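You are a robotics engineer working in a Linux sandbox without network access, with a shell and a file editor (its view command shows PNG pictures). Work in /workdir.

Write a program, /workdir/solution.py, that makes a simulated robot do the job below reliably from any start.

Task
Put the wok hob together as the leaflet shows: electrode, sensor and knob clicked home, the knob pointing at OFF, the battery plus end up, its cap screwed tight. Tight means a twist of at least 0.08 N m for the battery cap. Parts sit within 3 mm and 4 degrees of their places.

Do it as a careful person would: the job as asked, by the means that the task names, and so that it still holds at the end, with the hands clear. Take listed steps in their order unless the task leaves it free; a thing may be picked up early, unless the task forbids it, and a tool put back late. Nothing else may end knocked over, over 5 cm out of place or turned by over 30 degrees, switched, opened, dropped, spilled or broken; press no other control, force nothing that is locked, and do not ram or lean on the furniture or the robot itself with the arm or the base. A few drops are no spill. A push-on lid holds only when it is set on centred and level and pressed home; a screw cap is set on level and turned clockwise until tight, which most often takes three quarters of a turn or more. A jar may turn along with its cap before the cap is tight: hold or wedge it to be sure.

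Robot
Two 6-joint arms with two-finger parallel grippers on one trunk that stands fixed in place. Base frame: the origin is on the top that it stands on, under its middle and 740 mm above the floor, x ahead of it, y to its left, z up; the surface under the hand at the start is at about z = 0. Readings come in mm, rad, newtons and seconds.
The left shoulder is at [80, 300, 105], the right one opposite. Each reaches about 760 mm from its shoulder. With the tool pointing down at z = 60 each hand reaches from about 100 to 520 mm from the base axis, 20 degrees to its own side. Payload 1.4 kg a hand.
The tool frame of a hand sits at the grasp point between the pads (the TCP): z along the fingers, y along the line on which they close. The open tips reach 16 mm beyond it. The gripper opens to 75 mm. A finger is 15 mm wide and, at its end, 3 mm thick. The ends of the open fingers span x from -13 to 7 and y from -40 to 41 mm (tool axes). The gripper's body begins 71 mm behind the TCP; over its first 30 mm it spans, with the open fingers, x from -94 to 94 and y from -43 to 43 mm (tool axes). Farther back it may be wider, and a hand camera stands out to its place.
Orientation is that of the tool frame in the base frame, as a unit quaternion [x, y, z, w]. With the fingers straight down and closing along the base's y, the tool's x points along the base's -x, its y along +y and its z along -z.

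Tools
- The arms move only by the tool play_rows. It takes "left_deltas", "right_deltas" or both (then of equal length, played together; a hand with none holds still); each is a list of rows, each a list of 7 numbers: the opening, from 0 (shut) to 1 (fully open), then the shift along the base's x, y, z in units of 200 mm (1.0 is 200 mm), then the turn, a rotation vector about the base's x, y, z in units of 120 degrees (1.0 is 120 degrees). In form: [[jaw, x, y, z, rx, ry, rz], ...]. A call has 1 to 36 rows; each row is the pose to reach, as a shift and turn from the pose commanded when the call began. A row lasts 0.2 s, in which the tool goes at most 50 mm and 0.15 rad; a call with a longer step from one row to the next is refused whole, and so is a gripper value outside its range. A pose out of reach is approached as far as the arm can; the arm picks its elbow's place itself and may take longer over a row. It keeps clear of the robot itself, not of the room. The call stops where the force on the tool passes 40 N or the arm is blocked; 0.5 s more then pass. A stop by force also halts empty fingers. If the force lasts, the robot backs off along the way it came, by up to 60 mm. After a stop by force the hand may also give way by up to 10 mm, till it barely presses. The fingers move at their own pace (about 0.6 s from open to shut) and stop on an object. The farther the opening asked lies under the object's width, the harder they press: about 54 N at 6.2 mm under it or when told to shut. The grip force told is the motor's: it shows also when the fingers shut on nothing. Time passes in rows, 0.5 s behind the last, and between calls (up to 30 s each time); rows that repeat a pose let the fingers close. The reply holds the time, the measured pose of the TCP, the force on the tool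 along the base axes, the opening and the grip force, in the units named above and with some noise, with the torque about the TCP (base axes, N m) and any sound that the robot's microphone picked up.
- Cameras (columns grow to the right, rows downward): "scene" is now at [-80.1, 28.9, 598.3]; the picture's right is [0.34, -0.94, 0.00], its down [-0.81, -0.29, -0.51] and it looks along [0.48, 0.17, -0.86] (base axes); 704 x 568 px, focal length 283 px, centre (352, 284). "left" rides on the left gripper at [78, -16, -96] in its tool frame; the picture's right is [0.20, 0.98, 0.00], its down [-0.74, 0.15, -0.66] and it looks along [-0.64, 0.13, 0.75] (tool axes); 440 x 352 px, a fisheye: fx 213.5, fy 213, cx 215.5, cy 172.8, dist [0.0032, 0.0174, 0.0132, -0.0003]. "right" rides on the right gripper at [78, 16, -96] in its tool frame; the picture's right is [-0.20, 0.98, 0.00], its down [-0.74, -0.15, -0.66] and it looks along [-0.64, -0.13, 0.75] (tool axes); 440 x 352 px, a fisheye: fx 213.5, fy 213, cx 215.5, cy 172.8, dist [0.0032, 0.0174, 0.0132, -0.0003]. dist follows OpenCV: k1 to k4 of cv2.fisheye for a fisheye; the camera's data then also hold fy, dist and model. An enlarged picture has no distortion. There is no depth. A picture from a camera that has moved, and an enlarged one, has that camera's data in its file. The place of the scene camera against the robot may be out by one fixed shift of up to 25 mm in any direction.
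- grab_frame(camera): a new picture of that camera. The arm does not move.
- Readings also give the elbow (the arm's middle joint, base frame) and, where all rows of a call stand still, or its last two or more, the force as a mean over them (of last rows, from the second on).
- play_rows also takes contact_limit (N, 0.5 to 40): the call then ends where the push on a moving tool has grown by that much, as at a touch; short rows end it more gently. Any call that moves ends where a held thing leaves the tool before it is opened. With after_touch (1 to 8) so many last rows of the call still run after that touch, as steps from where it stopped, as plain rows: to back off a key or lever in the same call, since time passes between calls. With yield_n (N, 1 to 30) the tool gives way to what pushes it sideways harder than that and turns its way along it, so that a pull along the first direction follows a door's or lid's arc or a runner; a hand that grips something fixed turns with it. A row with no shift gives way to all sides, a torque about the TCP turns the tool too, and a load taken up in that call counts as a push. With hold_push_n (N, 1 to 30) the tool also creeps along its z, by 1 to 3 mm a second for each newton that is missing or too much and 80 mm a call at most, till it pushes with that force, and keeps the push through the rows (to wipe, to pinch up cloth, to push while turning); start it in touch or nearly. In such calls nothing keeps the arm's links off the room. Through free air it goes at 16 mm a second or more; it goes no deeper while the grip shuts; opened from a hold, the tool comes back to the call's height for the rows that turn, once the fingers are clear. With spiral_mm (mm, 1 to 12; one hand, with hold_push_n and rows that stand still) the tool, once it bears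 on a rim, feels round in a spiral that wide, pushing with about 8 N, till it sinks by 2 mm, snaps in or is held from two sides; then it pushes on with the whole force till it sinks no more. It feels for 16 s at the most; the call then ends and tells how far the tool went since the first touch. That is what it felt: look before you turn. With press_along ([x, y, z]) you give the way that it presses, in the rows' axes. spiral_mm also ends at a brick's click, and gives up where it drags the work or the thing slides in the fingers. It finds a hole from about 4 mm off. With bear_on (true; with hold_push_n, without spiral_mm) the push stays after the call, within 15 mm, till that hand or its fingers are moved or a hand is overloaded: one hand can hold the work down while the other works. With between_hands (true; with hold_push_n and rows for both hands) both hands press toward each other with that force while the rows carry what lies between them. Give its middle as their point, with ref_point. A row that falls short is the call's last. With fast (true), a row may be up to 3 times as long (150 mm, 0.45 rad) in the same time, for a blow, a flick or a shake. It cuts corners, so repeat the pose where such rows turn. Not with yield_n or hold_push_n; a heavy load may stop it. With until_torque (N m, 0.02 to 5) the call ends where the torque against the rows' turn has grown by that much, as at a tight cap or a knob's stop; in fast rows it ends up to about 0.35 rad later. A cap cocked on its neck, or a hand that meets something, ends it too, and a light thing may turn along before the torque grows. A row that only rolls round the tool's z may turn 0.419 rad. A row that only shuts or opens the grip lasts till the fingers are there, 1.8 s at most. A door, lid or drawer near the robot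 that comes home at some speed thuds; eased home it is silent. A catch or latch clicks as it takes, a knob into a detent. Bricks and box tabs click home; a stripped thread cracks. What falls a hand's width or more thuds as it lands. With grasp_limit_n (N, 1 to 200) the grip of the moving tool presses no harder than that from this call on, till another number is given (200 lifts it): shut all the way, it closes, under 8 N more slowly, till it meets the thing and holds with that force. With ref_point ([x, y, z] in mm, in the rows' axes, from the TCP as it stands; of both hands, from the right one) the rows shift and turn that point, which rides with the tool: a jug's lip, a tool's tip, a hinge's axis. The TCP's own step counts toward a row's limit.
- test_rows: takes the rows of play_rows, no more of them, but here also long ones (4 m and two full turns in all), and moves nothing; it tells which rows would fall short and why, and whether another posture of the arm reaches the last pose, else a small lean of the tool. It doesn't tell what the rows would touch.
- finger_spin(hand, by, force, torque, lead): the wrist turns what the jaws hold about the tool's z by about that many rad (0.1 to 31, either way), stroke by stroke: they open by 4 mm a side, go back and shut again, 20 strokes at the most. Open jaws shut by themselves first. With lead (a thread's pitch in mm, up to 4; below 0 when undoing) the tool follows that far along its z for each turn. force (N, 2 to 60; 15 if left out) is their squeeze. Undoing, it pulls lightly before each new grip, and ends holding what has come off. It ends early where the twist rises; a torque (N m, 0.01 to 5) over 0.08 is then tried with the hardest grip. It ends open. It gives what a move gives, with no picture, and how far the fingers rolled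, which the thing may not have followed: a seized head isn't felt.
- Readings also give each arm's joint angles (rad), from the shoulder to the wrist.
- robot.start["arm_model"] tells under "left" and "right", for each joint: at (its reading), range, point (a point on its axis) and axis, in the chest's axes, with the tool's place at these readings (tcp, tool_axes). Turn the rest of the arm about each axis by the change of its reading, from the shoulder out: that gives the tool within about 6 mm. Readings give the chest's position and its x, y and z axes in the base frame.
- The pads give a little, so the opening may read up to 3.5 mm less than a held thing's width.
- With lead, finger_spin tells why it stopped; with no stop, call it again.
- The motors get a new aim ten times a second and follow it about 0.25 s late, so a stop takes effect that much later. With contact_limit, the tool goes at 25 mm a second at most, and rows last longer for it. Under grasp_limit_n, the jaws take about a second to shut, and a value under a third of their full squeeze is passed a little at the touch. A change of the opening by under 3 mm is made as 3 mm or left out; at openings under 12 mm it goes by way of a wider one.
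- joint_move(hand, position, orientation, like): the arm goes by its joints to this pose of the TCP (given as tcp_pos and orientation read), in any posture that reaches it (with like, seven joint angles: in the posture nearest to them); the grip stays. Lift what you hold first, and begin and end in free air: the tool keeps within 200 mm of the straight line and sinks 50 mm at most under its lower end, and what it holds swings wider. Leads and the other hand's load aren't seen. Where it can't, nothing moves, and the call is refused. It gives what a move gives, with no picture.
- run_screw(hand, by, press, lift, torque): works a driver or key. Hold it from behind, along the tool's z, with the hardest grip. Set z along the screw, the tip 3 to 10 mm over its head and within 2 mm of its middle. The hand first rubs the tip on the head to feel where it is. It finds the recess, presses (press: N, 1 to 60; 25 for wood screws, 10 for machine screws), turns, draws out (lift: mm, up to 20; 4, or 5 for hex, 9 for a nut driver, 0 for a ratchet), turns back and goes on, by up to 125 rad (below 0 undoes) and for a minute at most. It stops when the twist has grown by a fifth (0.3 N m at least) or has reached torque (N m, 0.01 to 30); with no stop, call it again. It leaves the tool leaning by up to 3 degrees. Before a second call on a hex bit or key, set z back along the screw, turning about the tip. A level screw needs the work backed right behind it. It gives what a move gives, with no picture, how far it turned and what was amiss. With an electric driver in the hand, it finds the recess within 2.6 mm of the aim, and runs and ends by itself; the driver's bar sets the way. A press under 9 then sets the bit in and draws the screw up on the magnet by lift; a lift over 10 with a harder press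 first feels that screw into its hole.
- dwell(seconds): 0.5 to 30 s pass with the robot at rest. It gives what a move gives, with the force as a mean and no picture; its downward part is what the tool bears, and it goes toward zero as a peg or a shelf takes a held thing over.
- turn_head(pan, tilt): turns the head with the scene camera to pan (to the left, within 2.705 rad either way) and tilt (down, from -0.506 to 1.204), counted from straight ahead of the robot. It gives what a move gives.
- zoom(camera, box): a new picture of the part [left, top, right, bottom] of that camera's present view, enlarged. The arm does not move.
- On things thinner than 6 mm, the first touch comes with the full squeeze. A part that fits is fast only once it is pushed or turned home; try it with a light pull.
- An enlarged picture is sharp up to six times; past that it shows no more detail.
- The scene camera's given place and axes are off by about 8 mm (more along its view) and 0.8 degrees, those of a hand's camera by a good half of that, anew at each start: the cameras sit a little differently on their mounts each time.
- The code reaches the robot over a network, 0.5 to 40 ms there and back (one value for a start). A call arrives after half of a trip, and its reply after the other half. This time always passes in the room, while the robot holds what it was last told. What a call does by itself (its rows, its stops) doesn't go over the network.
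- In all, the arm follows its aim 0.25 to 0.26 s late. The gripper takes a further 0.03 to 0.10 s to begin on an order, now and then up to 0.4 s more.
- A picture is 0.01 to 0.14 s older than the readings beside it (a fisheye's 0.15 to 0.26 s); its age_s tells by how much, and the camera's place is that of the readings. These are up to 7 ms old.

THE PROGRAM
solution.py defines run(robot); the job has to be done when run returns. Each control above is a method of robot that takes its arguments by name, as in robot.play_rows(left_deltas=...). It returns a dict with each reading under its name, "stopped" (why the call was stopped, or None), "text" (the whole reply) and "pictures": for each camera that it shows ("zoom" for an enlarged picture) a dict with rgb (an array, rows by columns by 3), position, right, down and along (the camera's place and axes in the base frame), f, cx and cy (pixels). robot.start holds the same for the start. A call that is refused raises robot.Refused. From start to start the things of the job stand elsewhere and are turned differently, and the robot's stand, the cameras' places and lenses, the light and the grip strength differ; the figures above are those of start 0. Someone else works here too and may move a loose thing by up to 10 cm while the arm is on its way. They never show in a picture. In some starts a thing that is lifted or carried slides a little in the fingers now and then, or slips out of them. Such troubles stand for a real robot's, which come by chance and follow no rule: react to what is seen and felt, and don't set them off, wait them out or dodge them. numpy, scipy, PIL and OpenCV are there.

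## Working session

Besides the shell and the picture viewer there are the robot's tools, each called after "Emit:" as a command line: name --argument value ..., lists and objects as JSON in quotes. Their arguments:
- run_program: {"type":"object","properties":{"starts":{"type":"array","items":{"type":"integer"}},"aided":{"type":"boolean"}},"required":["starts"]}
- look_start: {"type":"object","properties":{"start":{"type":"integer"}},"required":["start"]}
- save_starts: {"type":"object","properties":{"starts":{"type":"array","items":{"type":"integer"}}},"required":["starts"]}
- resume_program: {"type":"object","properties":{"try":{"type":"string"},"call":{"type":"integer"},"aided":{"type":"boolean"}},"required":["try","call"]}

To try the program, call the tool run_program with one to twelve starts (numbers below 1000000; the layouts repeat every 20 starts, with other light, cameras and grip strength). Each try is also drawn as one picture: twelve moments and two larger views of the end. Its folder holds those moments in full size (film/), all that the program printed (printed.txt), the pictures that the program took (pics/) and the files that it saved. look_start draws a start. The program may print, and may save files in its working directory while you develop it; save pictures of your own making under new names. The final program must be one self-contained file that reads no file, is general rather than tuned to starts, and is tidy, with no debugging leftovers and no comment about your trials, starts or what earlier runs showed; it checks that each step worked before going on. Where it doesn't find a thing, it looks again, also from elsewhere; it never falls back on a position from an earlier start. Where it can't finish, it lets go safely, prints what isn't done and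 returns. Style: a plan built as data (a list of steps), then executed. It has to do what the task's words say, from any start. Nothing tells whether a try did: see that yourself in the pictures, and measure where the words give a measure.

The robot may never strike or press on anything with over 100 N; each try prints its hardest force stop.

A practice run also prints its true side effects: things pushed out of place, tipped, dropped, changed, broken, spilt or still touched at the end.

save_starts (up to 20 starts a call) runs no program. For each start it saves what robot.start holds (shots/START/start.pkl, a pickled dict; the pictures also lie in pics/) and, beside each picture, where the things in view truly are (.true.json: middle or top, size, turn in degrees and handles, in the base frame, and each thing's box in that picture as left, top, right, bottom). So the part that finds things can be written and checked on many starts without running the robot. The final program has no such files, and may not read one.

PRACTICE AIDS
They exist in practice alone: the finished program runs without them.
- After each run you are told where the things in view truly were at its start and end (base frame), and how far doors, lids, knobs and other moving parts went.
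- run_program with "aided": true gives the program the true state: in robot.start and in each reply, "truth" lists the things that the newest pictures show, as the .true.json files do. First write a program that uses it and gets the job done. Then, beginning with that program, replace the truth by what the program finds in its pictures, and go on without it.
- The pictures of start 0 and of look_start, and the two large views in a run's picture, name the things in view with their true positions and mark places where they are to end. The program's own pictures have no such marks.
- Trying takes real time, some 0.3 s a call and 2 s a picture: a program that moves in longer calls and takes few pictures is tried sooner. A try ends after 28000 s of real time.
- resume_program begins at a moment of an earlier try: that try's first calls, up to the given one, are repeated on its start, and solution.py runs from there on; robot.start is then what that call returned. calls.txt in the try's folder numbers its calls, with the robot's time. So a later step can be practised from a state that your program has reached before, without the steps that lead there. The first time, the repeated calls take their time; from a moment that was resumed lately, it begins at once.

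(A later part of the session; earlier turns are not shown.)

```bash
cd /workdir; wc -l src/*.py; cat dev/mk.sh; cat dev/sub.py; cat src/a_geom.py src/b_shapes.py
```

```text
   247 src/a_geom.py
    64 src/b_shapes.py
   226 src/c_vision.py
   270 src/d_arm.py
   313 src/e_cell.py
   122 src/f_parts.py
    84 src/g_look.py
   251 src/g_search.py
   208 src/h_plan.py
   324 src/i_work.py
    67 src/j_main.py
    54 src/y_dev.py
  2230 total
#!/bin/bash
cat /workdir/src/[a-y]_*.py $1 > /workdir/solution.py
def sub(f,a,b,n=1):
    f='/workdir/src/'+f if '/' not in f else f
    s=open(f).read(); assert a in s,(f,a); open(f,'w').write(s.replace(a,b,n))
def between(f,a,b,new):
    f='/workdir/src/'+f if '/' not in f else f
    s=open(f).read(); i=s.index(a); j=s.index(b,i+1) if b else len(s); open(f,'w').write(s[:i]+new+s[j:])
"""Assembles the wok hob: finds each part with the cameras, carries it to its seat and checks it there."""
import itertools
from collections import Counter
from contextlib import suppress
from dataclasses import dataclass, field, replace

import cv2
import numpy as np
from scipy.linalg import block_diag
from scipy.spatial import ConvexHull
from scipy.spatial.transform import Rotation

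# ---------------------------------------------------------------- poses (mm, rad)

DEG = np.pi / 180
X, Y, Z = np.eye(3)
norm = np.linalg.norm


def unit(v):
    v = np.asarray(v, float)
    return v / (norm(v, axis=-1, keepdims=True) + 1e-12)


def rot(vector):
    return cv2.Rodrigues(np.asarray(vector, float))[0]


def rotvec(R):
    v = np.array([R[2, 1] - R[1, 2], R[0, 2] - R[2, 0], R[1, 0] - R[0, 1]]) / 2
    s, c = norm(v), (R[0, 0] + R[1, 1] + R[2, 2] - 1) / 2
    if c < -0.99:
        return Rotation.from_matrix(R).as_rotvec()
    return v if s < 1e-9 else v * np.arctan2(s, c) / s


def pose(R=None, p=(0, 0, 0)):
    T = np.eye(4)
    if R is not None:
        T[:3, :3] = R
    T[:3, 3] = p
    return T


def inv(T):
    return pose(T[:3, :3].T, -T[:3, :3].T @ T[:3, 3])


def apply(T, points):
    return np.asarray(points, float) @ T[:3, :3].T + T[:3, 3]


def nudge(v):
    """The pose made of the shift v[:3] and the turn v[3:]."""
    return pose(rot(v[3:6]), v[:3])


def moved(T, shift=(0, 0, 0), turn=(0, 0, 0)):
    """T shifted along, and turned in place about, the outer frame's axes."""
    return pose(rot(turn) @ T[:3, :3], T[:3, 3] + shift)


def gap(A, B):
    """The shift and turn with which moved() takes A to B."""
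    return np.concatenate([B[:3, 3] - A[:3, 3], rotvec(B[:3, :3] @ A[:3, :3].T)])


def swing(a, b):
    """The smallest turn that takes direction a to direction b."""
    axis = np.cross(a, b)
    angle = np.arctan2(norm(axis), np.dot(a, b))
    return unit(axis if norm(axis) > 1e-9 else np.cross(a, [0.6, 0.8, 0.01])) * angle


def wrap(angle, period=2 * np.pi):
    return (angle + period / 2) % period - period / 2


def first(pair):
    return pair[0]


def heading(v):
    return np.arctan2(v[1], v[0])


# ---------------------------------------------------------------- solids

def straight_edge(p, q, count, outline):
    return p + np.outer((np.arange(count) + 0.5) / count, q - p), np.tile(unit(q - p), (count, 1)), np.full(count, outline)


class Lathe:
    """A solid of revolution about an upright axis, given by its outline of (radius, height) corners."""

    def __init__(self, outline, paint, at=(0, 0)):
        self.outline, self.paint = np.array(outline, float), paint
        self.at = np.array([at[0], at[1], 0.0])
        (self.r0, self.z0), (self.r1, self.z1) = self.outline.T, np.roll(self.outline, -1, 0).T
        self.flat = np.abs(self.z1 - self.z0) < 1e-6
        self.wall = ~self.flat & (self.r0 + self.r1 > 0)
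        faces = unit(np.stack([self.z1 - self.z0, self.r0 - self.r1], 1))
        self.rims = [(r, z, np.array(pair)) for (r, z), *pair in zip(self.outline, faces, np.roll(faces, 1, 0)) if r]
        self.centre = self.at + Z * (self.z0.min() + self.z0.max()) / 2
        self.reach = np.hypot(self.r0.max(), np.ptp(self.z0) / 2)

    def edges(self, eye, count):
        """Points and directions of the edges seen from eye, and whether each is on an outline or only a crease."""
        found, eye = [], eye - self.at
        for r, z, faces in self.rims:
            a = np.linspace(0, 2 * np.pi, max(10, count(2 * np.pi * r)), endpoint=False)
            facing = faces @ [eye[0] * np.cos(a) + eye[1] * np.sin(a) - r, eye[2] - z + 0 * a] > 0
            outline = facing[0] != facing[1]
            if faces[0] @ faces[1] > 0.85:
                a, outline = a[outline], outline[outline]
            found.append((np.stack([r * np.cos(a), r * np.sin(a), z + 0 * a], 1) + self.at,
                          np.stack([-np.sin(a), np.cos(a), 0 * a], 1), outline))
        for r0, z0, r1, z1 in zip(*(v[self.wall] for v in (self.r0, self.z0, self.r1, self.z1))):
            c = (r0 + (r1 - r0) * (eye[2] - z0) / (z1 - z0)) / (norm(eye[:2]) + 1e-9)
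            n = count(np.hypot(r1 - r0, z1 - z0) * (abs(c) < 0.98))
            for side in (-1, 1) if n else ():
                a = heading(eye) + side * np.arccos(np.clip(c, -1, 1))
                p, q = (self.at + (r * np.cos(a), r * np.sin(a), z) for r, z in ((r0, z0), (r1, z1)))
                found.append(straight_edge(p, q, n, True))
        return found

    def hit(self, eye, rays):
        """How far each ray goes until it meets the solid."""
        o, dz = eye - self.at, rays[:, 2:]
        dd, od, oo = (rays[:, :2] ** 2).sum(1)[:, None], (rays[:, :2] @ o[:2])[:, None], o[:2] @ o[:2]
        with np.errstate(all='ignore'):
            r0, r1 = self.r0[self.flat], self.r1[self.flat]
            t = (self.z0[self.flat] - o[2]) / dz
            r = np.sqrt(oo + 2 * t * od + t * t * dd)
            found = [np.where((t > 0) & ((r - r0) * (r - r1) <= 0), t, np.inf)]
            r0, z0, r1, z1 = (v[self.wall] for v in (self.r0, self.z0, self.r1, self.z1))
            slope = (r1 - r0) / (z1 - z0)
            here = r0 + slope * (o[2] - z0)
            a, b = dd - (slope * dz) ** 2, od - here * slope * dz
            root = np.sqrt(b * b - a * (oo - here ** 2))
            for t in ((-b - root) / a, (-b + root) / a):
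                z = o[2] + t * dz
                found.append(np.where((t > 0) & ((z - z0) * (z - z1) <= 0), t, np.inf))
        return np.hstack(found).min(1)

    def distance(self, points):
        """Distance of points from the surface, below zero inside."""
        r, z = norm(points[:, :2] - self.at[:2], axis=1)[:, None], points[:, 2:]
        real = self.flat | self.wall
        r0, z0, dr, dz = self.r0[real], self.z0[real], (self.r1 - self.r0)[real], (self.z1 - self.z0)[real]
        s = np.clip(((r - r0) * dr + (z - z0) * dz) / (dr * dr + dz * dz), 0, 1)
        near = np.sqrt(((r - r0 - s * dr) ** 2 + (z - z0 - s * dz) ** 2).min(1))
        crossed = ((z0 > z) != (z0 + dz > z)) & (r < r0 + dr * (z - z0) / (dz + 1e-12))
        return np.where(crossed.sum(1) % 2, -near, near)

    def skin(self, spacing):
        """Points spread over the surface."""
        points = []
        for p, q in zip(self.outline, np.roll(self.outline, -1, 0)):
            for r, z in np.linspace(p, q, int(norm(q - p) / spacing * (p[0] + q[0] > 0)) + 1, endpoint=False):
                a = np.linspace(0, 2 * np.pi, int(2 * np.pi * r / spacing) + 1 + 3 * (r > 2), endpoint=False)
                points.append(np.stack([r * np.cos(a), r * np.sin(a), z + 0 * a], 1))
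        return np.vstack(points) + self.at


class Block:
    """A convex solid, given by its corners."""

    def __init__(self, corners, paint):
        self.corners, self.paint = np.array(corners, float), paint
        hull = ConvexHull(self.corners)
        self.planes = np.unique(hull.equations.round(6), axis=0)
        self.ridges = [(*self.corners[np.intersect1d(hull.simplices[i], hull.simplices[j])], hull.equations[[i, j], :3])
                       for i, row in enumerate(hull.neighbors) for j in row
                       if i < j and hull.equations[i, :3] @ hull.equations[j, :3] < 0.97]
        self.centre = self.corners.mean(0)
        self.reach = norm(self.corners - self.centre, axis=1).max()

    def edges(self, eye, count):
        ridges = [(p, q, np.prod(faces @ (eye - p)) < 0, faces[0] @ faces[1] < 0.7) for p, q, faces in self.ridges]
        return [straight_edge(p, q, max(1, count(norm(q - p))), outline)
                for p, q, outline, sharp in ridges if outline or sharp]

    def hit(self, eye, rays):
        slope = rays @ self.planes[:, :3].T + 1e-12
        t = -(self.planes[:, :3] @ eye + self.planes[:, 3]) / slope
        enter, leave = np.where(slope < 0, t, -np.inf).max(1), np.where(slope > 0, t, np.inf).min(1)
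        return np.where((enter < leave) & (enter > 0), enter, np.inf)

    def distance(self, points):
        return (points @ self.planes[:, :3].T + self.planes[:, 3]).max(1)

    def skin(self, spacing):
        points = [self.corners] + [edge[0] for edge in self.edges(Z, lambda length: int(length / spacing))]
        for a, b, c in self.corners[ConvexHull(self.corners).simplices]:
            n = int(2 * max(norm(b - a), norm(c - a)) / spacing) + 1
            points.append([a + (i * (b - a) + j * (c - a)) / n for i in range(n) for j in range(n - i)])
        return np.vstack(points)


def box(xs, ys, zs, paint, T=np.eye(4)):
    return Block(apply(T, list(itertools.product(xs, ys, zs))), paint)


def rounded_box(xs, ys, zs, paint, radius):
    corners = itertools.product(*((low + radius, high - radius) for low, high in (xs, ys, zs)))
    return Block([c + radius * unit(way) for c in corners for way in itertools.product((-1, 0, 1), repeat=3)], paint)


def skin(solids, spacing):
    """Points over the outside of some solids, about spacing apart."""
    points = np.vstack([s.skin(spacing) for s in solids])
    points = points[np.min([s.distance(points) for s in solids], 0) > -0.5]
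    kept = []
    while len(points):
        kept.append(points[0])
        points = points[norm(points - points[0], axis=1) > 0.7 * spacing]
    return np.array(kept)


def distance(things, points, enough):
    """Distance of each point from the nearest solid, told up to enough; things is a list of (solids, pose)."""
    flat = points.reshape(-1, 3)
    result, squares = np.full(len(flat), float(enough)), (flat * flat).sum(1)
    for solids, T in things:
        for solid in solids:
            c = apply(T, solid.centre)
            near = np.flatnonzero(squares - 2 * (flat @ c) < (solid.reach + enough) ** 2 - c @ c)
            if len(near):
                result[near] = np.minimum(result[near], solid.distance(apply(inv(T), flat[near])))
    return result.reshape(points.shape[:-1])


def cast(things, eye, rays):
    """Depth and number of the first solid along each ray; things is a list of (solids, pose)."""
    depth, which = np.full(len(rays), np.inf), np.full(len(rays), -1)
    for number, (solid, T) in enumerate((s, T) for solids, T in things for s in solids):
        to = apply(T, solid.centre) - eye
        beyond = to @ to - solid.reach ** 2
        near = np.flatnonzero(rays @ to > (np.sqrt(beyond) if beyond > 0 else -np.inf))
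        if len(near):
            t = solid.hit(apply(inv(T), eye), rays[near] @ T[:3, :3])
            closer = t < depth[near]
            depth[near[closer]], which[near[closer]] = t[closer], number
    return depth, which


# ---------------------------------------------------------------- the hob, its parts and the gripper
# The world frame is the hob's: on the table under the middle of the case, x toward its back, y to the left.

WORLD = np.eye(4)
BURNER, SPINDLE, WELL = (35.25, 0), (-100, -75), (-100, 75)
WHITE_SOCKET, BRASS_SOCKET = (-10.8, 44.05), (-10.8, -44.05)


def tube(inner, outer, low, high, paint, at=(0, 0), bevel=0.0):
    top = [(outer, high - bevel), (outer - bevel, high)] if bevel else [(outer, high)]
    top += [(inner + bevel, high), (inner, high - bevel)] if bevel and inner else [(inner, high)]
    return Lathe([(inner, low), (outer, low), *top], paint, at)


HOB = [box((-138, 138), (-125, 125), (26.2, 72), 'cream'),
       tube(0, 83.2, 72, 78, 'steel', BURNER, 3.2),
       tube(15.4, 23, 78, 92, 'steel', BURNER, 0.6),
       tube(3.7, 8, 78, 88, 'white', WHITE_SOCKET, 0.6),
       tube(4.7, 8, 78, 88, 'brass', BRASS_SOCKET, 0.6),
       tube(0, 4, 72, 94, 'brass', SPINDLE, 1),
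       tube(7.7, 10.75, 72, 83, 'black', WELL, 0.6)]
BOARD = [box((-154.7, 155), (-400, 400), (0, 11.7), 'wood'), box((-143, -107), (-385, -235), (12, 26), 'wood')]
UNDER_BOARD = [box((-154.7, 155), (-400, 400), (-60, 12), None)]
HOLDER_HOLES = ((-125, -255, 17), (-125, -310, 17), (-125, -365, 12))
KEEP_CLEAR = [box((225, 600), (-900, 900), (0, 290), None), box((340, 600), (-1200, 1200), (0, 900), None),
              box((-150, 170), (-640, -400), (0, 82), None), box((-110, 130), (-620, -415), (0, 120), None),
              box((-115, 170), (455, 640), (0, 45), None), box((-250, 400), (630, 1100), (0, 90), None)]

ELECTRODE = [Lathe([(0, 0), (2.5, 0), (3.5, 1), (3.5, 9), (6.2, 9), (6.2, 25), (4, 29), (0, 29)], 'white'),
             tube(0, 1.2, 29, 35, 'steel', bevel=0.7)]
SENSOR = [Lathe([(0, 0), (3.5, 0), (4.5, 1), (4.5, 9), (6.5, 9), (6.5, 22), (0, 22)], 'brass'),
          Lathe([(0, 22), (3, 22), (3, 31), (1, 37), (0, 37)], 'copper')]
BURNER_HEAD = [Lathe([(0, 0), (13.5, 0), (15, 1.5), (15, 14), (48, 14), (48, 19), (34.3, 19), (34.3, 21.2), (32.2, 23.5),
                      (0, 23.5)], 'steel'), tube(10.4, 16, 23.5, 40, 'steel', bevel=0.6)]
FLAME_RING = [tube(35, 48, 0, 14, 'brass', bevel=0.6)]
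RING_COVER = [Lathe([(30, 0), (33.5, 0), (34.4, 0.9), (34.4, 6.6), (50, 6.6), (50, 13.8), (49.4, 14.4), (30.6, 14.4),
                     (30, 13.8)], 'black')]
CROWN = [Lathe([(0, 0), (8.5, 0), (10, 1.5), (10, 10), (19, 10), (19, 21.4), (18.4, 22), (13, 22), (12.4, 21.4),
                (12.4, 13.7), (0, 13.7)], 'brass')]
CROWN_COVER = [Lathe([(0, 0), (10.5, 0), (12, 1.5), (12, 7), (21, 7), (21, 14), (0, 16)], 'black')]
COLLAR = [tube(4.4, 23.7, 0, 8.9, 'red', bevel=0.6)]
BATTERY = [tube(0, 7, 0, 37, 'green'), tube(6.9, 7, 37, 49.3, 'copper'), tube(0, 6.9, 37, 49.3, 'green'),
           tube(0, 2.7, 49.3, 50.5, 'steel')]
KNOB = [tube(0, 19, 0, 14.6, 'black', bevel=3.15), rounded_box((-16.5, 16.5), (-5.55, 5.55), (8, 26.2), 'black', 2.15),
        box((0, 15.15), (-2.6, 2.6), (22, 26.45), 'white')]
CAP = [Lathe([(11.2, 0), (15, 0), (15, 23.7), (14.1, 24.8), (0, 24.8), (0, 22), (11.2, 22)], 'black')]
WOK_STAND = [tube(85, 93, 0, 13.5, 'black')] + [
    box(radii, (-3.15, 3.15), heights, 'black', pose(rot(Z * angle * DEG)))
    for angle in (45, 135, 225, 315) for radii, heights in (((86, 93.4), (13.5, 61.8)), ((40.2, 93.4), (61.8, 73.7)))]

# A finger's cross-sections along the tool's z: z, span in x, span in y from the pad outward.
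FINGER_SECTIONS = ((15.7, (-6.5, 5), (0, 2)), (-15, (-34, 5), (0, 6.5)), (-30, (-50, 5), (1, 13)),
                   (-53, (-90, 5), (3, 23.5)), (-68, (-92, 5), (3, 23.5)))
FINGER = [Block([(x, y, z) for z, xs, ys in pair for x in xs for y in ys], 'black')
          for pair in zip(FINGER_SECTIONS, FINGER_SECTIONS[1:])]
PALM = [box((-94, 7), (-48, 48), (-97, -66), 'black'), tube(0, 31, -195, -97, 'black', (-44, 0))]
CAMERA_CASE = box((-14, 14), (-14, 14), (-29, -1), 'black')
FULL_OPENING = 75.0


def finger_poses(opening):
    return pose(p=Y * opening / 2), pose(np.diag([1, -1, 1]), -Y * opening / 2)
```

```bash
cd /workdir; cat src/c_vision.py
```

```text
# ---------------------------------------------------------------- pictures and edge fitting

class View:
    """A picture with its lens; `told` is the camera's pose as read, `T` the best guess of the true one."""

    def __init__(self, picture, camera):
        self.camera = camera
        self.rgb = np.asarray(picture['rgb'], np.float32)
        self.size = np.array(self.rgb.shape[1::-1])
        self.focal = np.array([picture['f'], picture.get('fy', picture['f'])], float)
        self.centre = np.array([picture['cx'], picture['cy']], float) - 0.5
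        self.bend = picture.get('dist') if picture.get('model') == 'fisheye' else None
        u, _, vt = np.linalg.svd(np.array([picture['right'], picture['down'], picture['along']], float).T)
        self.T = self.told = pose(u @ vt, picture['position'])
        self.smooth = cv2.GaussianBlur(self.rgb, (0, 0), 0.7)

    def stretch(self, angle):
        return 1 + sum(k * angle ** (2 * i + 2) for i, k in enumerate(self.bend))

    def lens(self, p):
        """Pixels of points given in the camera's frame."""
        if self.bend is None:
            return p[..., :2] / np.maximum(p[..., 2:], 1e-3) * self.focal + self.centre
        r = norm(p[..., :2], axis=-1, keepdims=True) + 1e-9
        angle = np.arctan2(r, p[..., 2:])
        return p[..., :2] / r * angle * self.stretch(angle) * self.focal + self.centre

    def pixels(self, points):
        return self.lens(apply(inv(self.T), points))

    def rays(self, pixels):
        p = (np.asarray(pixels, float) - self.centre) / self.focal
        ahead = np.ones(p.shape[:-1] + (1,))
        if self.bend is not None:
            angle = r = norm(p, axis=-1, keepdims=True) + 1e-9
            for _ in range(8):
                angle = r / self.stretch(angle)
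            p, ahead = p / r * np.sin(angle), np.cos(angle)
        return unit(np.concatenate([p, ahead], -1)) @ self.T[:3, :3].T

    def on_level(self, pixels, height):
        rays, eye = self.rays(pixels), self.T[:3, 3]
        return eye + rays * (height - eye[2]) / np.minimum(rays[..., 2:], -1e-3)

    def shrunk(self, by):
        return cv2.resize(self.smooth, None, fx=1 / by, fy=1 / by, interpolation=cv2.INTER_AREA)

    def shows(self, pixels, margin=3):
        inside = ((pixels > margin) & (pixels < self.size - 1 - margin)).all(-1)
        if self.bend is not None:
            inside &= norm((pixels - self.centre) / self.focal, axis=-1) < 1.02
        return inside


def stitch(views, low, high, scale=2.0):
    """One view straight down, at scale pixels a mm from corner low to corner high, made of views from one place."""
    eye = views[0].T[:3, 3]
    width, height = (np.subtract(high, low)[::-1] * scale).astype(int)
    cx, cy = (high - eye[:2])[::-1] * scale
    picture = dict(rgb=np.zeros((height, width, 3), np.float32), f=scale * eye[2], cx=cx, cy=cy,
                   right=-Y, down=-X, along=-Z, position=eye)
    blank, best = View(picture, None), np.zeros((height, width), np.float32)
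    for view in views:
        marks = np.float32([(3, 3), (5, 3), (5, 5), (3, 5)] * view.size / 8)
        warp = cv2.getPerspectiveTransform(marks, np.float32(blank.pixels(eye + 100 * view.rays(marks))))
        inland = np.float32(np.minimum.outer(*(np.bartlett(n) for n in view.size[::-1])))
        inland, rgb = (cv2.warpPerspective(image, warp, (width, height)) for image in (inland, view.rgb))
        better = inland > best
        picture['rgb'][better], best[better] = rgb[better], inland[better]
    return View(picture, views[0].camera)


def grid(low, high, counts):
    """The middles of so many equal cells between two corners."""
    return np.stack(np.meshgrid(*(np.linspace(a, b, 2 * n + 1)[1::2] for a, b, n in zip(low, high, counts))), -1)


def sample(image, pixels):
    pixels = np.asarray(pixels, np.float32)
    return cv2.remap(image, pixels[..., 0], pixels[..., 1], cv2.INTER_LINEAR, borderMode=cv2.BORDER_REPLICATE)


def grain(image):
    """Two maps that tell the direction of the edges in an image, much alike for weak and strong ones."""
    image = np.log(cv2.GaussianBlur(image, (0, 0), 0.8) + 40)
    gx, gy = cv2.Sobel(image, -1, 1, 0) / 8, cv2.Sobel(image, -1, 0, 1) / 8
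    size = (gx * gx + gy * gy).sum(2) + 0.025 ** 2
    return [cv2.GaussianBlur(f.sum(2) / size, (0, 0), 0.8) for f in (gx * gx - gy * gy, 2 * gx * gy)]


def shifted_sums(image, pixels, weights, reach):
    """The weighted sum of an image over some pixels, for each shift of them by up to reach."""
    steps = np.arange(-reach, reach + 1)
    u, v = (np.clip(p.astype(int)[:, None] + steps, 0, n - 1) for p, n in zip(pixels.T, image.shape[::-1]))
    return np.tensordot(np.float32(weights), image[v[:, :, None], u[:, None]], 1)


def peaks(score, apart):
    """The pixels at which a map is highest within so many pixels, the highest first."""
    v, u = np.nonzero(score == cv2.dilate(score, np.ones((2 * apart + 1, 2 * apart + 1))))
    return np.stack([u, v], 1)[np.argsort(-score[v, u])]


class Trace:
    """The edges of some solids that a view shows, and the picture's edges that lie near them."""

    def __init__(self, view, solids, T, blockers=(), spacing=5.0):
        """T and the blockers' poses are in the camera's frame."""
        self.view = view
        eye = inv(T)[:3, 3]
        edges = []
        for solid in solids:
            step = spacing * max(norm(solid.centre - eye), 60) / view.focal[0]
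            edges += solid.edges(eye, lambda length: int(min(length / step, 30 + length / step / 4, 220) + 0.5))
        points, along, outline = map(np.concatenate, zip(*edges))
        p = apply(T, points)
        keep = np.flatnonzero(view.shows(view.lens(p)) & (p[:, 2] > 15))
        p = p[keep]
        keep = keep[(cast([(solids, T), *blockers], np.zeros(3), unit(p))[0] > norm(p, axis=1) - 0.4)
                    & (norm(np.cross(along[keep] @ T[:3, :3].T, unit(p)), axis=1) > 0.25)]
        self.points, self.along, self.outline = points[keep], along[keep], outline[keep]
        self.lay(T)

    def lay(self, T):
        self.at = self.view.lens(apply(T, self.points))
        self.tangent = unit(self.view.lens(apply(T, self.points + 0.05 * self.along)) - self.at)
        self.normal = self.tangent[:, ::-1] * [1, -1]

    def search(self, reach):
        """Finds the strongest picture edges across each model edge, within reach pixels."""
        self.offsets, self.strength = np.zeros((2, len(self.at), 4))
        if not len(self.at):
            return
        steps = np.arange(-int(reach) - 2, int(reach) + 3)
        line = self.at[:, None] + steps[:, None] * self.normal[:, None]
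        colour = sum(sample(self.view.smooth, line + k * self.tangent[:, None]) for k in (-1.5, 0, 1.5)) / 3
        slope = norm(colour[:, 2:] - colour[:, :-2], axis=2)
        a, b, c = slope[:, :-2], slope[:, 1:-1], slope[:, 2:]
        contrast = (b - 3) / (colour[:, 2:-2].mean(2) + 50)
        strength = np.where((b > a) & (b >= c) & (contrast > 0.025), contrast / (np.abs(contrast) + 0.12), 0)
        place = steps[2:-2] + 0.5 * (a - c) / np.minimum(a - 2 * b + c, -1e-6)
        best = np.argsort(-strength, axis=1)[:, :4]
        self.strength = np.take_along_axis(strength, best, 1)
        self.offsets = np.where(self.strength > 0, np.take_along_axis(place, best, 1), 1e3)

    def across(self, T):
        return ((self.view.lens(apply(T, self.points)) - self.at) * self.normal).sum(1)

    def match(self, across, scale):
        """The miss of each edge point against its likeliest picture edge, and the weight of that pairing."""
        miss = self.offsets - across[:, None]
        weight = self.strength / (1 + (miss / scale) ** 2) ** 2
        rows, best = np.arange(len(miss)), weight.argmax(1)
        return miss[rows, best], weight[rows, best]

    def support(self, T, within=1.2):
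        """For each edge point, whether the picture has an edge there."""
        self.lay(T)
        self.search(3)
        return ((np.abs(self.offsets) < within) & (self.strength > 0.22)).any(1)

    def agreement(self, grain, shrink, reach):
        """How well the edges lie along the grain of the shrunk picture, for each shift of up to reach of its pixels."""
        nx, ny = self.normal.T
        return sum(shifted_sums(field, (self.at + 0.5) / shrink, weights, reach)
                   for field, weights in zip(grain, (nx * nx - ny * ny, 2 * nx * ny))) / max(len(nx), 1)

    def slides(self, reach, count=1):
        """The shifts in the picture, up to reach pixels, at which the edges match best."""
        shrink = max(1.0, reach / 30)
        reach = int(np.ceil(reach / shrink))
        score = self.agreement(grain(self.view.shrunk(shrink)), shrink, reach)
        return [(peak - reach) * shrink for peak in peaks(score, 2)[:count]]


@dataclass
class Sight:
    """Solids expected in a view. place(x) is their pose in the camera's frame for the unknowns x."""
    view: View
    solids: list
    place: object
    blockers: object = lambda x: ()
    weight: float = 1.0
    scale: float = 1.0      # pixels for each unit of the reach of a search


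@dataclass
class Fit:
    x: np.ndarray
    spread: np.ndarray
    shares: list
    counts: list

    @property
    def share(self):
        """The part of all expected outline points that the pictures bear out."""
        return float(np.dot(self.shares, self.counts) / max(sum(self.counts), 1))


EDGE_NOISE = 1.0


def fit_edges(sights, prior, start=None, reaches=(10, 5, 3)):
    """Finds the unknowns (zero on average, with covariance or deviations prior) that lay the models on the pictures."""
    prior = np.asarray(prior, float)
    stiffness = np.diag(prior ** -2.0) if prior.ndim == 1 else np.linalg.inv(prior)
    x = np.zeros(len(prior)) if start is None else np.array(start, float)
    for reach in reaches:
        traces = [Trace(s.view, s.solids, s.place(x), s.blockers(x)) for s in sights]
        slopes = []
        for s, trace in zip(sights, traces):
            trace.search(max(3, reach * s.scale))
            slopes.append(np.stack([trace.across(s.place(x + step)) for step in 1e-5 * np.eye(len(x))], 1) / 1e-5)
        step = np.zeros(len(x))
        for narrow in np.geomspace(0.6, 0.2, 8):
            A, b = stiffness.copy(), -stiffness @ (x + step)
            for s, trace, J in zip(sights, traces, slopes):
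                miss, weight = trace.match(J @ step, max(0.8, narrow * max(3, reach * s.scale)))
                weight = weight * s.weight / EDGE_NOISE ** 2
                A, b = A + J.T @ (J * weight[:, None]), b + J.T @ (weight * miss)
            step += np.linalg.solve(A, b)
        x = x + step
    found = [trace.support(s.place(x))[trace.outline] for s, trace in zip(sights, traces)]
    return Fit(x, np.linalg.inv(A), [f.mean() if len(f) else 0.0 for f in found], [len(f) for f in found])
```

```bash
cd /workdir; cat src/d_arm.py
```

```text
# ---------------------------------------------------------------- arms

class Trouble(Exception):
    """A step that didn't work out."""


def link(axis, angle, shift):
    """Poses that shift and then turn about one of their own axes, for an array of angles."""
    T = np.zeros(np.shape(angle) + (4, 4))
    i, j = (axis + 1) % 3, (axis + 2) % 3
    T[..., axis, axis] = T[..., 3, 3] = 1
    T[..., i, i] = T[..., j, j] = np.cos(angle)
    T[..., j, i], T[..., i, j], T[..., :3, 3] = np.sin(angle), -np.sin(angle), shift
    return T


def place(frames, points):
    """The points as carried by each of many frames."""
    return np.asarray(points, float) @ np.swapaxes(frames[..., :3, :3], -1, -2) + frames[..., None, :3, 3]


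class Kinematics:
    """An arm's links, and the errors between its readings and its true pose, learnt from its camera's views."""

    JOINTS, AXES = [0, 1, 3, 4, 5, 6], (2, 1, 1, 1, 0, 2)
    SHOULDER, UPPER, FORE, WRIST, TOOL = (20, 0, 105), 264, (-60, 0, 245.1), 74.1, np.array([44.1, 0, 166.25])
    MASSES = ((1, 1.47, (0, 0, 132)), (2, 0.98, (-30, 0, 122)), (3, 0.47, (-28, 0, 52)), (4, 0.4, (0, 0, 35)),
              (5, 0.75, (9, 0, 71)))
    BASE, ZERO, SAG, MOUNT = (slice(i, i + 6) for i in range(0, 24, 6))

    def __init__(self, hand, start):
        self.hand, self.side = hand, 1 if hand == 'right' else -1
        model = start['arm_model'][hand]
        self.low, self.high = np.array(model['range'])[self.JOINTS].T
        self.foot = np.array([*model['point'][0][:2], 0.0])
        self.signs = np.array([self.side, 1, 1, 1, self.side, self.side])
        self.told_mount = inv(self.told_pose(start)) @ View(start['pictures'][hand], hand).told
        self.stand = self.trim = np.eye(4)
        self.usual = np.zeros(24)
        self.usual[self.SAG] = np.array([0.04, 0.04, 0.02, 0.25, 0.25, 0.25]) * DEG
        self.doubt = np.diag(np.r_[20, 20, 4, np.array([0.5, 0.8, 1, 0.7, 0.6, 1, 3, 2, 1.5]) * DEG,
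                                   np.array([0.01, 0.03, 0.05, 0.15, 0.2, 0.2]) * DEG,
                                   5, 5, 5, np.full(3, 0.7 * DEG)] ** 2)
        self.errors, self.spread, self.fixes = self.usual.copy(), self.doubt, []

    def told_pose(self, reading):
        return pose(Rotation.from_quat(reading[self.hand + '_orientation']).as_matrix(), reading[self.hand + '_tcp_pos'])

    def chain(self, q, T=np.eye(4)):
        """The frames of the six links and of the tool, for one or many sets of joint angles."""
        angles = (q - [0, 0, 0, 0, np.pi / 2, 0]) * self.signs
        frames = []
        for i, shift in enumerate((self.foot, self.SHOULDER, Z * self.UPPER, self.FORE, Z * self.WRIST, 0)):
            T = T @ link(self.AXES[i], angles[..., i], shift)
            frames.append(T)
        return frames + [T @ pose(p=self.TOOL)]

    def jacobian(self, frames):
        axes = np.array([f[:3, a] for f, a in zip(frames, self.AXES)]) * self.signs[:, None]
        return np.vstack([np.cross(axes, [frames[6][:3, 3] - f[:3, 3] for f in frames[:6]]).T, axes.T])

    def weight_torque(self, q):
        frames, torque = self.chain(q), np.zeros(np.shape(q))
        for k, mass, centre in self.MASSES:
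            centre = place(frames[k], [centre])[..., 0, :]
            for i in range(1, k + 1):
                arm, axis = centre - frames[i][..., :3, 3], frames[i][..., :3, self.AXES[i]]
                torque[..., i] += 0.00981 * mass * (arm[..., 0] * axis[..., 1] - arm[..., 1] * axis[..., 0])
        return torque * self.signs

    def base(self, errors=None):
        """The robot's base frame in the world, as this arm has it."""
        errors = self.errors if errors is None else errors
        return self.trim @ self.stand @ pose(p=self.foot) @ nudge(errors[self.BASE]) @ pose(p=-self.foot)

    def frames(self, q, errors=None, torque=None):
        """The true frames in the world for joint angles as read."""
        errors = self.errors if errors is None else errors
        torque = self.weight_torque(q) if torque is None else torque
        return self.chain(q + errors[self.ZERO] + errors[self.SAG] * torque, self.base(errors))

    def mount(self, errors=None):
        return self.told_mount @ nudge((self.errors if errors is None else errors)[self.MOUNT])

    def ideal_joints(self, T):
        R = T[..., :3, :3]
        wrist = T[..., :3, 3] - R @ self.TOOL - self.foot
        yaw = np.arctan2(wrist[..., 1], wrist[..., 0])
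        R = link(2, -yaw, 0)[..., :3, :3] @ R
        pitch = np.arctan2(R[..., 0, 2], R[..., 2, 2]) % (2 * np.pi)
        out = np.hypot(wrist[..., 0], wrist[..., 1]) - self.SHOULDER[0] - self.WRIST * np.sin(pitch)
        up = wrist[..., 2] - self.SHOULDER[2] - self.WRIST * np.cos(pitch)
        fore = norm(self.FORE)
        with np.errstate(invalid='ignore'):
            bend = np.arccos((out ** 2 + up ** 2 - self.UPPER ** 2 - fore ** 2) / (2 * self.UPPER * fore))
        lift = np.arctan2(out, up) - np.arctan2(fore * np.sin(bend), self.UPPER + fore * np.cos(bend))
        elbow = bend - np.arctan2(self.FORE[0], self.FORE[2])
        angles = [yaw, lift, elbow, pitch - lift - elbow, -np.arcsin(np.clip(R[..., 1, 2], -1, 1)),
                  np.arctan2(R[..., 1, 0], R[..., 1, 1])]
        return np.stack(angles, -1) * self.signs + [0, 0, 0, 0, np.pi / 2, 0]

    def joints(self, T):
        """The readings at which the tool truly has the world pose T; not a number where it is out of reach."""
        q = self.ideal_joints(inv(self.base()) @ T) - self.errors[self.ZERO]
        return q - self.errors[self.SAG] * self.weight_torque(q)

    def slack(self, q):
        """How far the arm is from its joints' stops, from a straight elbow and from having its wrist over its foot."""
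        low = np.maximum(self.low, [-9, -9, 0.45, -9, 0.25, -9])
        high = np.minimum(self.high, [9, 9, 9, 9, np.pi - 0.25, 9])
        pitch = np.cumsum(q[..., 1:4], -1)
        out = np.sin(pitch) @ [self.UPPER, self.FORE[2], self.WRIST] + np.cos(pitch[..., 1]) * self.FORE[0]
        return np.nan_to_num(np.minimum(np.minimum(q - low, high - q).min(-1), (out - 55) / 150), nan=-1.0)

    def camera_slopes(self, q):
        """The camera's poses at the joint angles q, and how they change, in their own frames, with each error."""
        torque = self.weight_torque(q)
        poses = [self.frames(q, e, torque)[6] @ self.mount(e) for e in self.errors + 1e-6 * np.eye(25, 24, -1)]
        change = np.linalg.inv(poses[0]) @ np.array(poses[1:]) / 1e-6
        return poses[0], np.moveaxis(change[..., (0, 1, 2, 2, 0, 1), (3, 3, 3, 1, 2, 0)], 0, -1)

    def learn(self):
        """Fits the errors to all camera poses measured so far; poses that disagree with the rest count less."""
        q, seen, weights = (np.array(v) for v in zip(*self.fixes))
        stiffness, self.trim = np.linalg.inv(self.doubt), np.eye(4)
        for turn in range(4):
            poses, J = self.camera_slopes(q)
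            miss = np.array([gap(np.eye(4), inv(a) @ b) for a, b in zip(poses, seen)])
            trust = 1 / (1 + (turn > 1) * np.einsum('ni,nij,nj->n', miss, weights, miss) / 20)
            JW = np.swapaxes(J, 1, 2) @ (weights * trust[:, None, None])
            self.spread = np.linalg.inv(stiffness + (JW @ J).sum(0))
            self.errors = self.errors + self.spread @ (np.einsum('nij,nj->i', JW, miss)
                                                       - stiffness @ (self.errors - self.usual))


class Arm(Kinematics):
    """An arm's state, its bulk and its moves."""

    # Balls that cover the links: link, first centre, last centre, number, radius.
    LINK_BALLS = ((0, (5, 0, 25), (15, 0, 105), 3, 47), (1, (0, 0, 50), (0, 0, 170), 4, 30),
                  (1, (0, 0, 210), (0, 0, 264), 2, 48), (2, (-55, 0, 55), (-60, 0, 245), 6, 37),
                  (3, (-65, 0, 35), (-70, 0, 74), 2, 42), (5, (0, 0, 0), (0, 0, 50), 3, 34))

    STIFFNESS = np.array([80, 80, 80, 10, 10, 10]) * 1000.0     # N mm a radian

    def __init__(self, link_to, hand, start):
        super().__init__(hand, start)
        self.link = link_to
        self.aim, self.jaw = self.told_pose(start), FULL_OPENING
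        self.load, self.bias = None, np.zeros(6)
        self.radii = np.concatenate([[r] * n for *_, n, r in self.LINK_BALLS])
        self.stalk, self.skins = np.linspace((-20, 0, -135), apply(self.told_mount, -12 * Z), 7), {}
        for fine, tip, rest in ((True, 4, 12), (False, 14, 26)):
            self.skins[fine] = (np.vstack([skin(FINGER[:1], tip), skin(FINGER[1:], rest)]),
                                np.vstack([skin(PALM[:1], 1.4 * rest), self.stalk,
                                           apply(self.told_mount, skin([CAMERA_CASE], rest))]))

    def read(self, name):
        return self.link.reading[f'{self.hand}_{name}']

    @property
    def opening(self):
        return float(self.read('opening'))

    @property
    def q(self):
        """The joint angles as read, sharpened by the finer reading of the tool's place."""
        q = np.array(self.read('joint angles'))[self.JOINTS]
        frames = self.chain(q)
        J, weight = self.jacobian(frames), np.repeat([0.1, 0.0007], 3) ** -2
        miss = gap(frames[6], self.told_pose(self.link.reading))
        return q + np.linalg.solve(J.T @ (J * weight[:, None]) + np.eye(6) / 0.0004 ** 2, J.T @ (weight * miss))

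    @property
    def tool(self):
        return self.frames(self.q)[6]

    def balls(self, frames):
        return np.concatenate([place(frames[k], np.linspace(a, b, n)) for k, a, b, n, _ in self.LINK_BALLS], -2)

    def hand_points(self, opening, fine):
        finger, rest = self.skins[fine]
        return np.vstack([apply(T, finger) for T in finger_poses(opening)] + [rest])

    def gripper(self, tool):
        return [(FINGER, tool @ T) for T in finger_poses(self.opening)] + [(PALM, tool)]

    def bulk(self):
        """The arm as things that hide others from a camera."""
        frames = self.frames(self.q)
        things = [([CAMERA_CASE], frames[6] @ self.mount())] + self.gripper(frames[6])
        for k, a, b, _, r in (*self.LINK_BALLS[:-1], (6, self.stalk[0], self.stalk[-2], 0, 10)):
            way = np.subtract(b, a)
            things.append(([tube(0, 0.9 * r, -0.7 * r, norm(way) + 0.7 * r, None)],
                           frames[k] @ pose(rot(swing(Z, unit(way))), a)))
        return things

    def play(self, poses):
        """Plays tool poses given in the frame of the readings."""
        for i in range(0, len(poses), 36):
            rows = [[self.jaw / FULL_OPENING, *gap(self.aim, T) / np.repeat([200, 120 * DEG], 3)]
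                    for T in poses[i:i + 36]]
            reply = self.link.call('play_rows', **{self.hand + '_deltas': np.array(rows).tolist()})
            if reply['stopped']:
                self.aim, self.bias = self.told_pose(reply), np.zeros(6)
                raise Trouble(f'the {self.hand} arm was stopped: {reply["stopped"]}')
            self.aim = poses[i:i + 36][-1]

    def follow(self, corners, pace=1.0, rest=1):
        """Goes straight, in joint angles, through the corners, easing in and out."""
        corners = np.array([self.ideal_joints(self.aim), *corners])
        if not np.isfinite(corners[0]).all():
            corners[0] = self.q
        way = np.vstack([np.linspace(a, b, 24, endpoint=False) for a, b in zip(corners, corners[1:])] + [corners[-1]])
        poses = self.chain(way)[6]
        steps = [gap(a, b) for a, b in zip(poses, poses[1:])]
        rows = np.cumsum([0] + [max(norm(s[:3]) / 42, norm(s[3:]) / 0.13) / pace + 1e-9 for s in steps])
        count = int(np.ceil(rows[-1] + min(rows[-1], 2)))
        speed = np.minimum(np.minimum(np.arange(count), np.arange(count)[::-1]) + 1, 3)
        marks = np.cumsum(speed) / speed.sum() * rows[-1]
        poses = list(self.chain(np.stack([np.interp(marks, rows, a) for a in way.T], 1))[6])
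        self.play(poses + poses[-1:] * rest)

    def give(self, q, force=(0, 0, 0)):
        """How far the soft joints have to be aimed past q to bear the load and to push with the force."""
        frames, wrench = self.frames(q), np.r_[force, 0, 0, 0]
        if self.load is not None:
            lever = frames[6][:3, :3] @ apply(self.load.in_hand, self.load.middle)
            wrench = wrench + self.load.weight * np.r_[Z, np.cross(lever, Z)]
        return self.jacobian(frames).T @ wrench / self.STIFFNESS

    def steer(self, tool, force=(0, 0, 0), rest=0, stride=10.0):
        """Goes straight to a nearby world pose of the tool, leaning on what it meets there with the given force."""
        q = self.joints(tool)
        if self.slack(q) < -0.01:
            raise Trouble(f'the {self.hand} arm is at the end of its reach')
        q = np.clip(q + self.bias + self.give(q, force), self.low + 0.005, self.high - 0.005)
        way = gap(self.aim, self.chain(q)[6])
        count = int(max(norm(way[:3]), 200 * norm(way[3:])) / stride) + 1
        poses = [moved(self.aim, *np.split(way * i / count, 2)) for i in range(1, count + 1)]
        self.play(poses + poses[-1:] * rest)

    def correct(self, miss, point):
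        """Takes a miss (shift of the point, turn) into the bias with which the arm is steered."""
        frames = self.frames(self.q)
        shift = miss[:3] + np.cross(miss[3:], frames[6][:3, 3] - point)
        self.bias = self.bias + np.linalg.solve(self.jacobian(frames), np.r_[shift, miss[3:]])

    def settle(self, goal, held=np.eye(4), within=(0.5, 1.0), tries=8):
        """Brings the frame held, which rides on the tool, to goal, within so many mm sideways and upward.

        Tells what is left of the miss. It doesn't go on pushing against something that is in the way."""
        misses = []
        for _ in range(tries):
            self.steer(goal @ inv(held))
            miss = gap(self.tool @ held, goal)
            if norm(miss[:2]) < within[0] and abs(miss[2]) < within[1] and norm(miss[3:]) < DEG:
                break
            misses.append(miss[:3])
            if len(misses) > 2 and norm(sum(misses[-3:])) > 12 and norm(misses[-1]) > 0.75 * norm(misses[-3]):
                break
            self.correct(0.6 * miss * min(1, 10 / norm(miss[:3])), goal[:3, 3])
        note('settle', _ + 1, miss[:3], miss[3:] / DEG)  # dev
        return miss[:3]

    def grip(self, opening):
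        self.jaw = float(np.clip(opening, 0, FULL_OPENING))
        self.play([self.aim] * 2)
```

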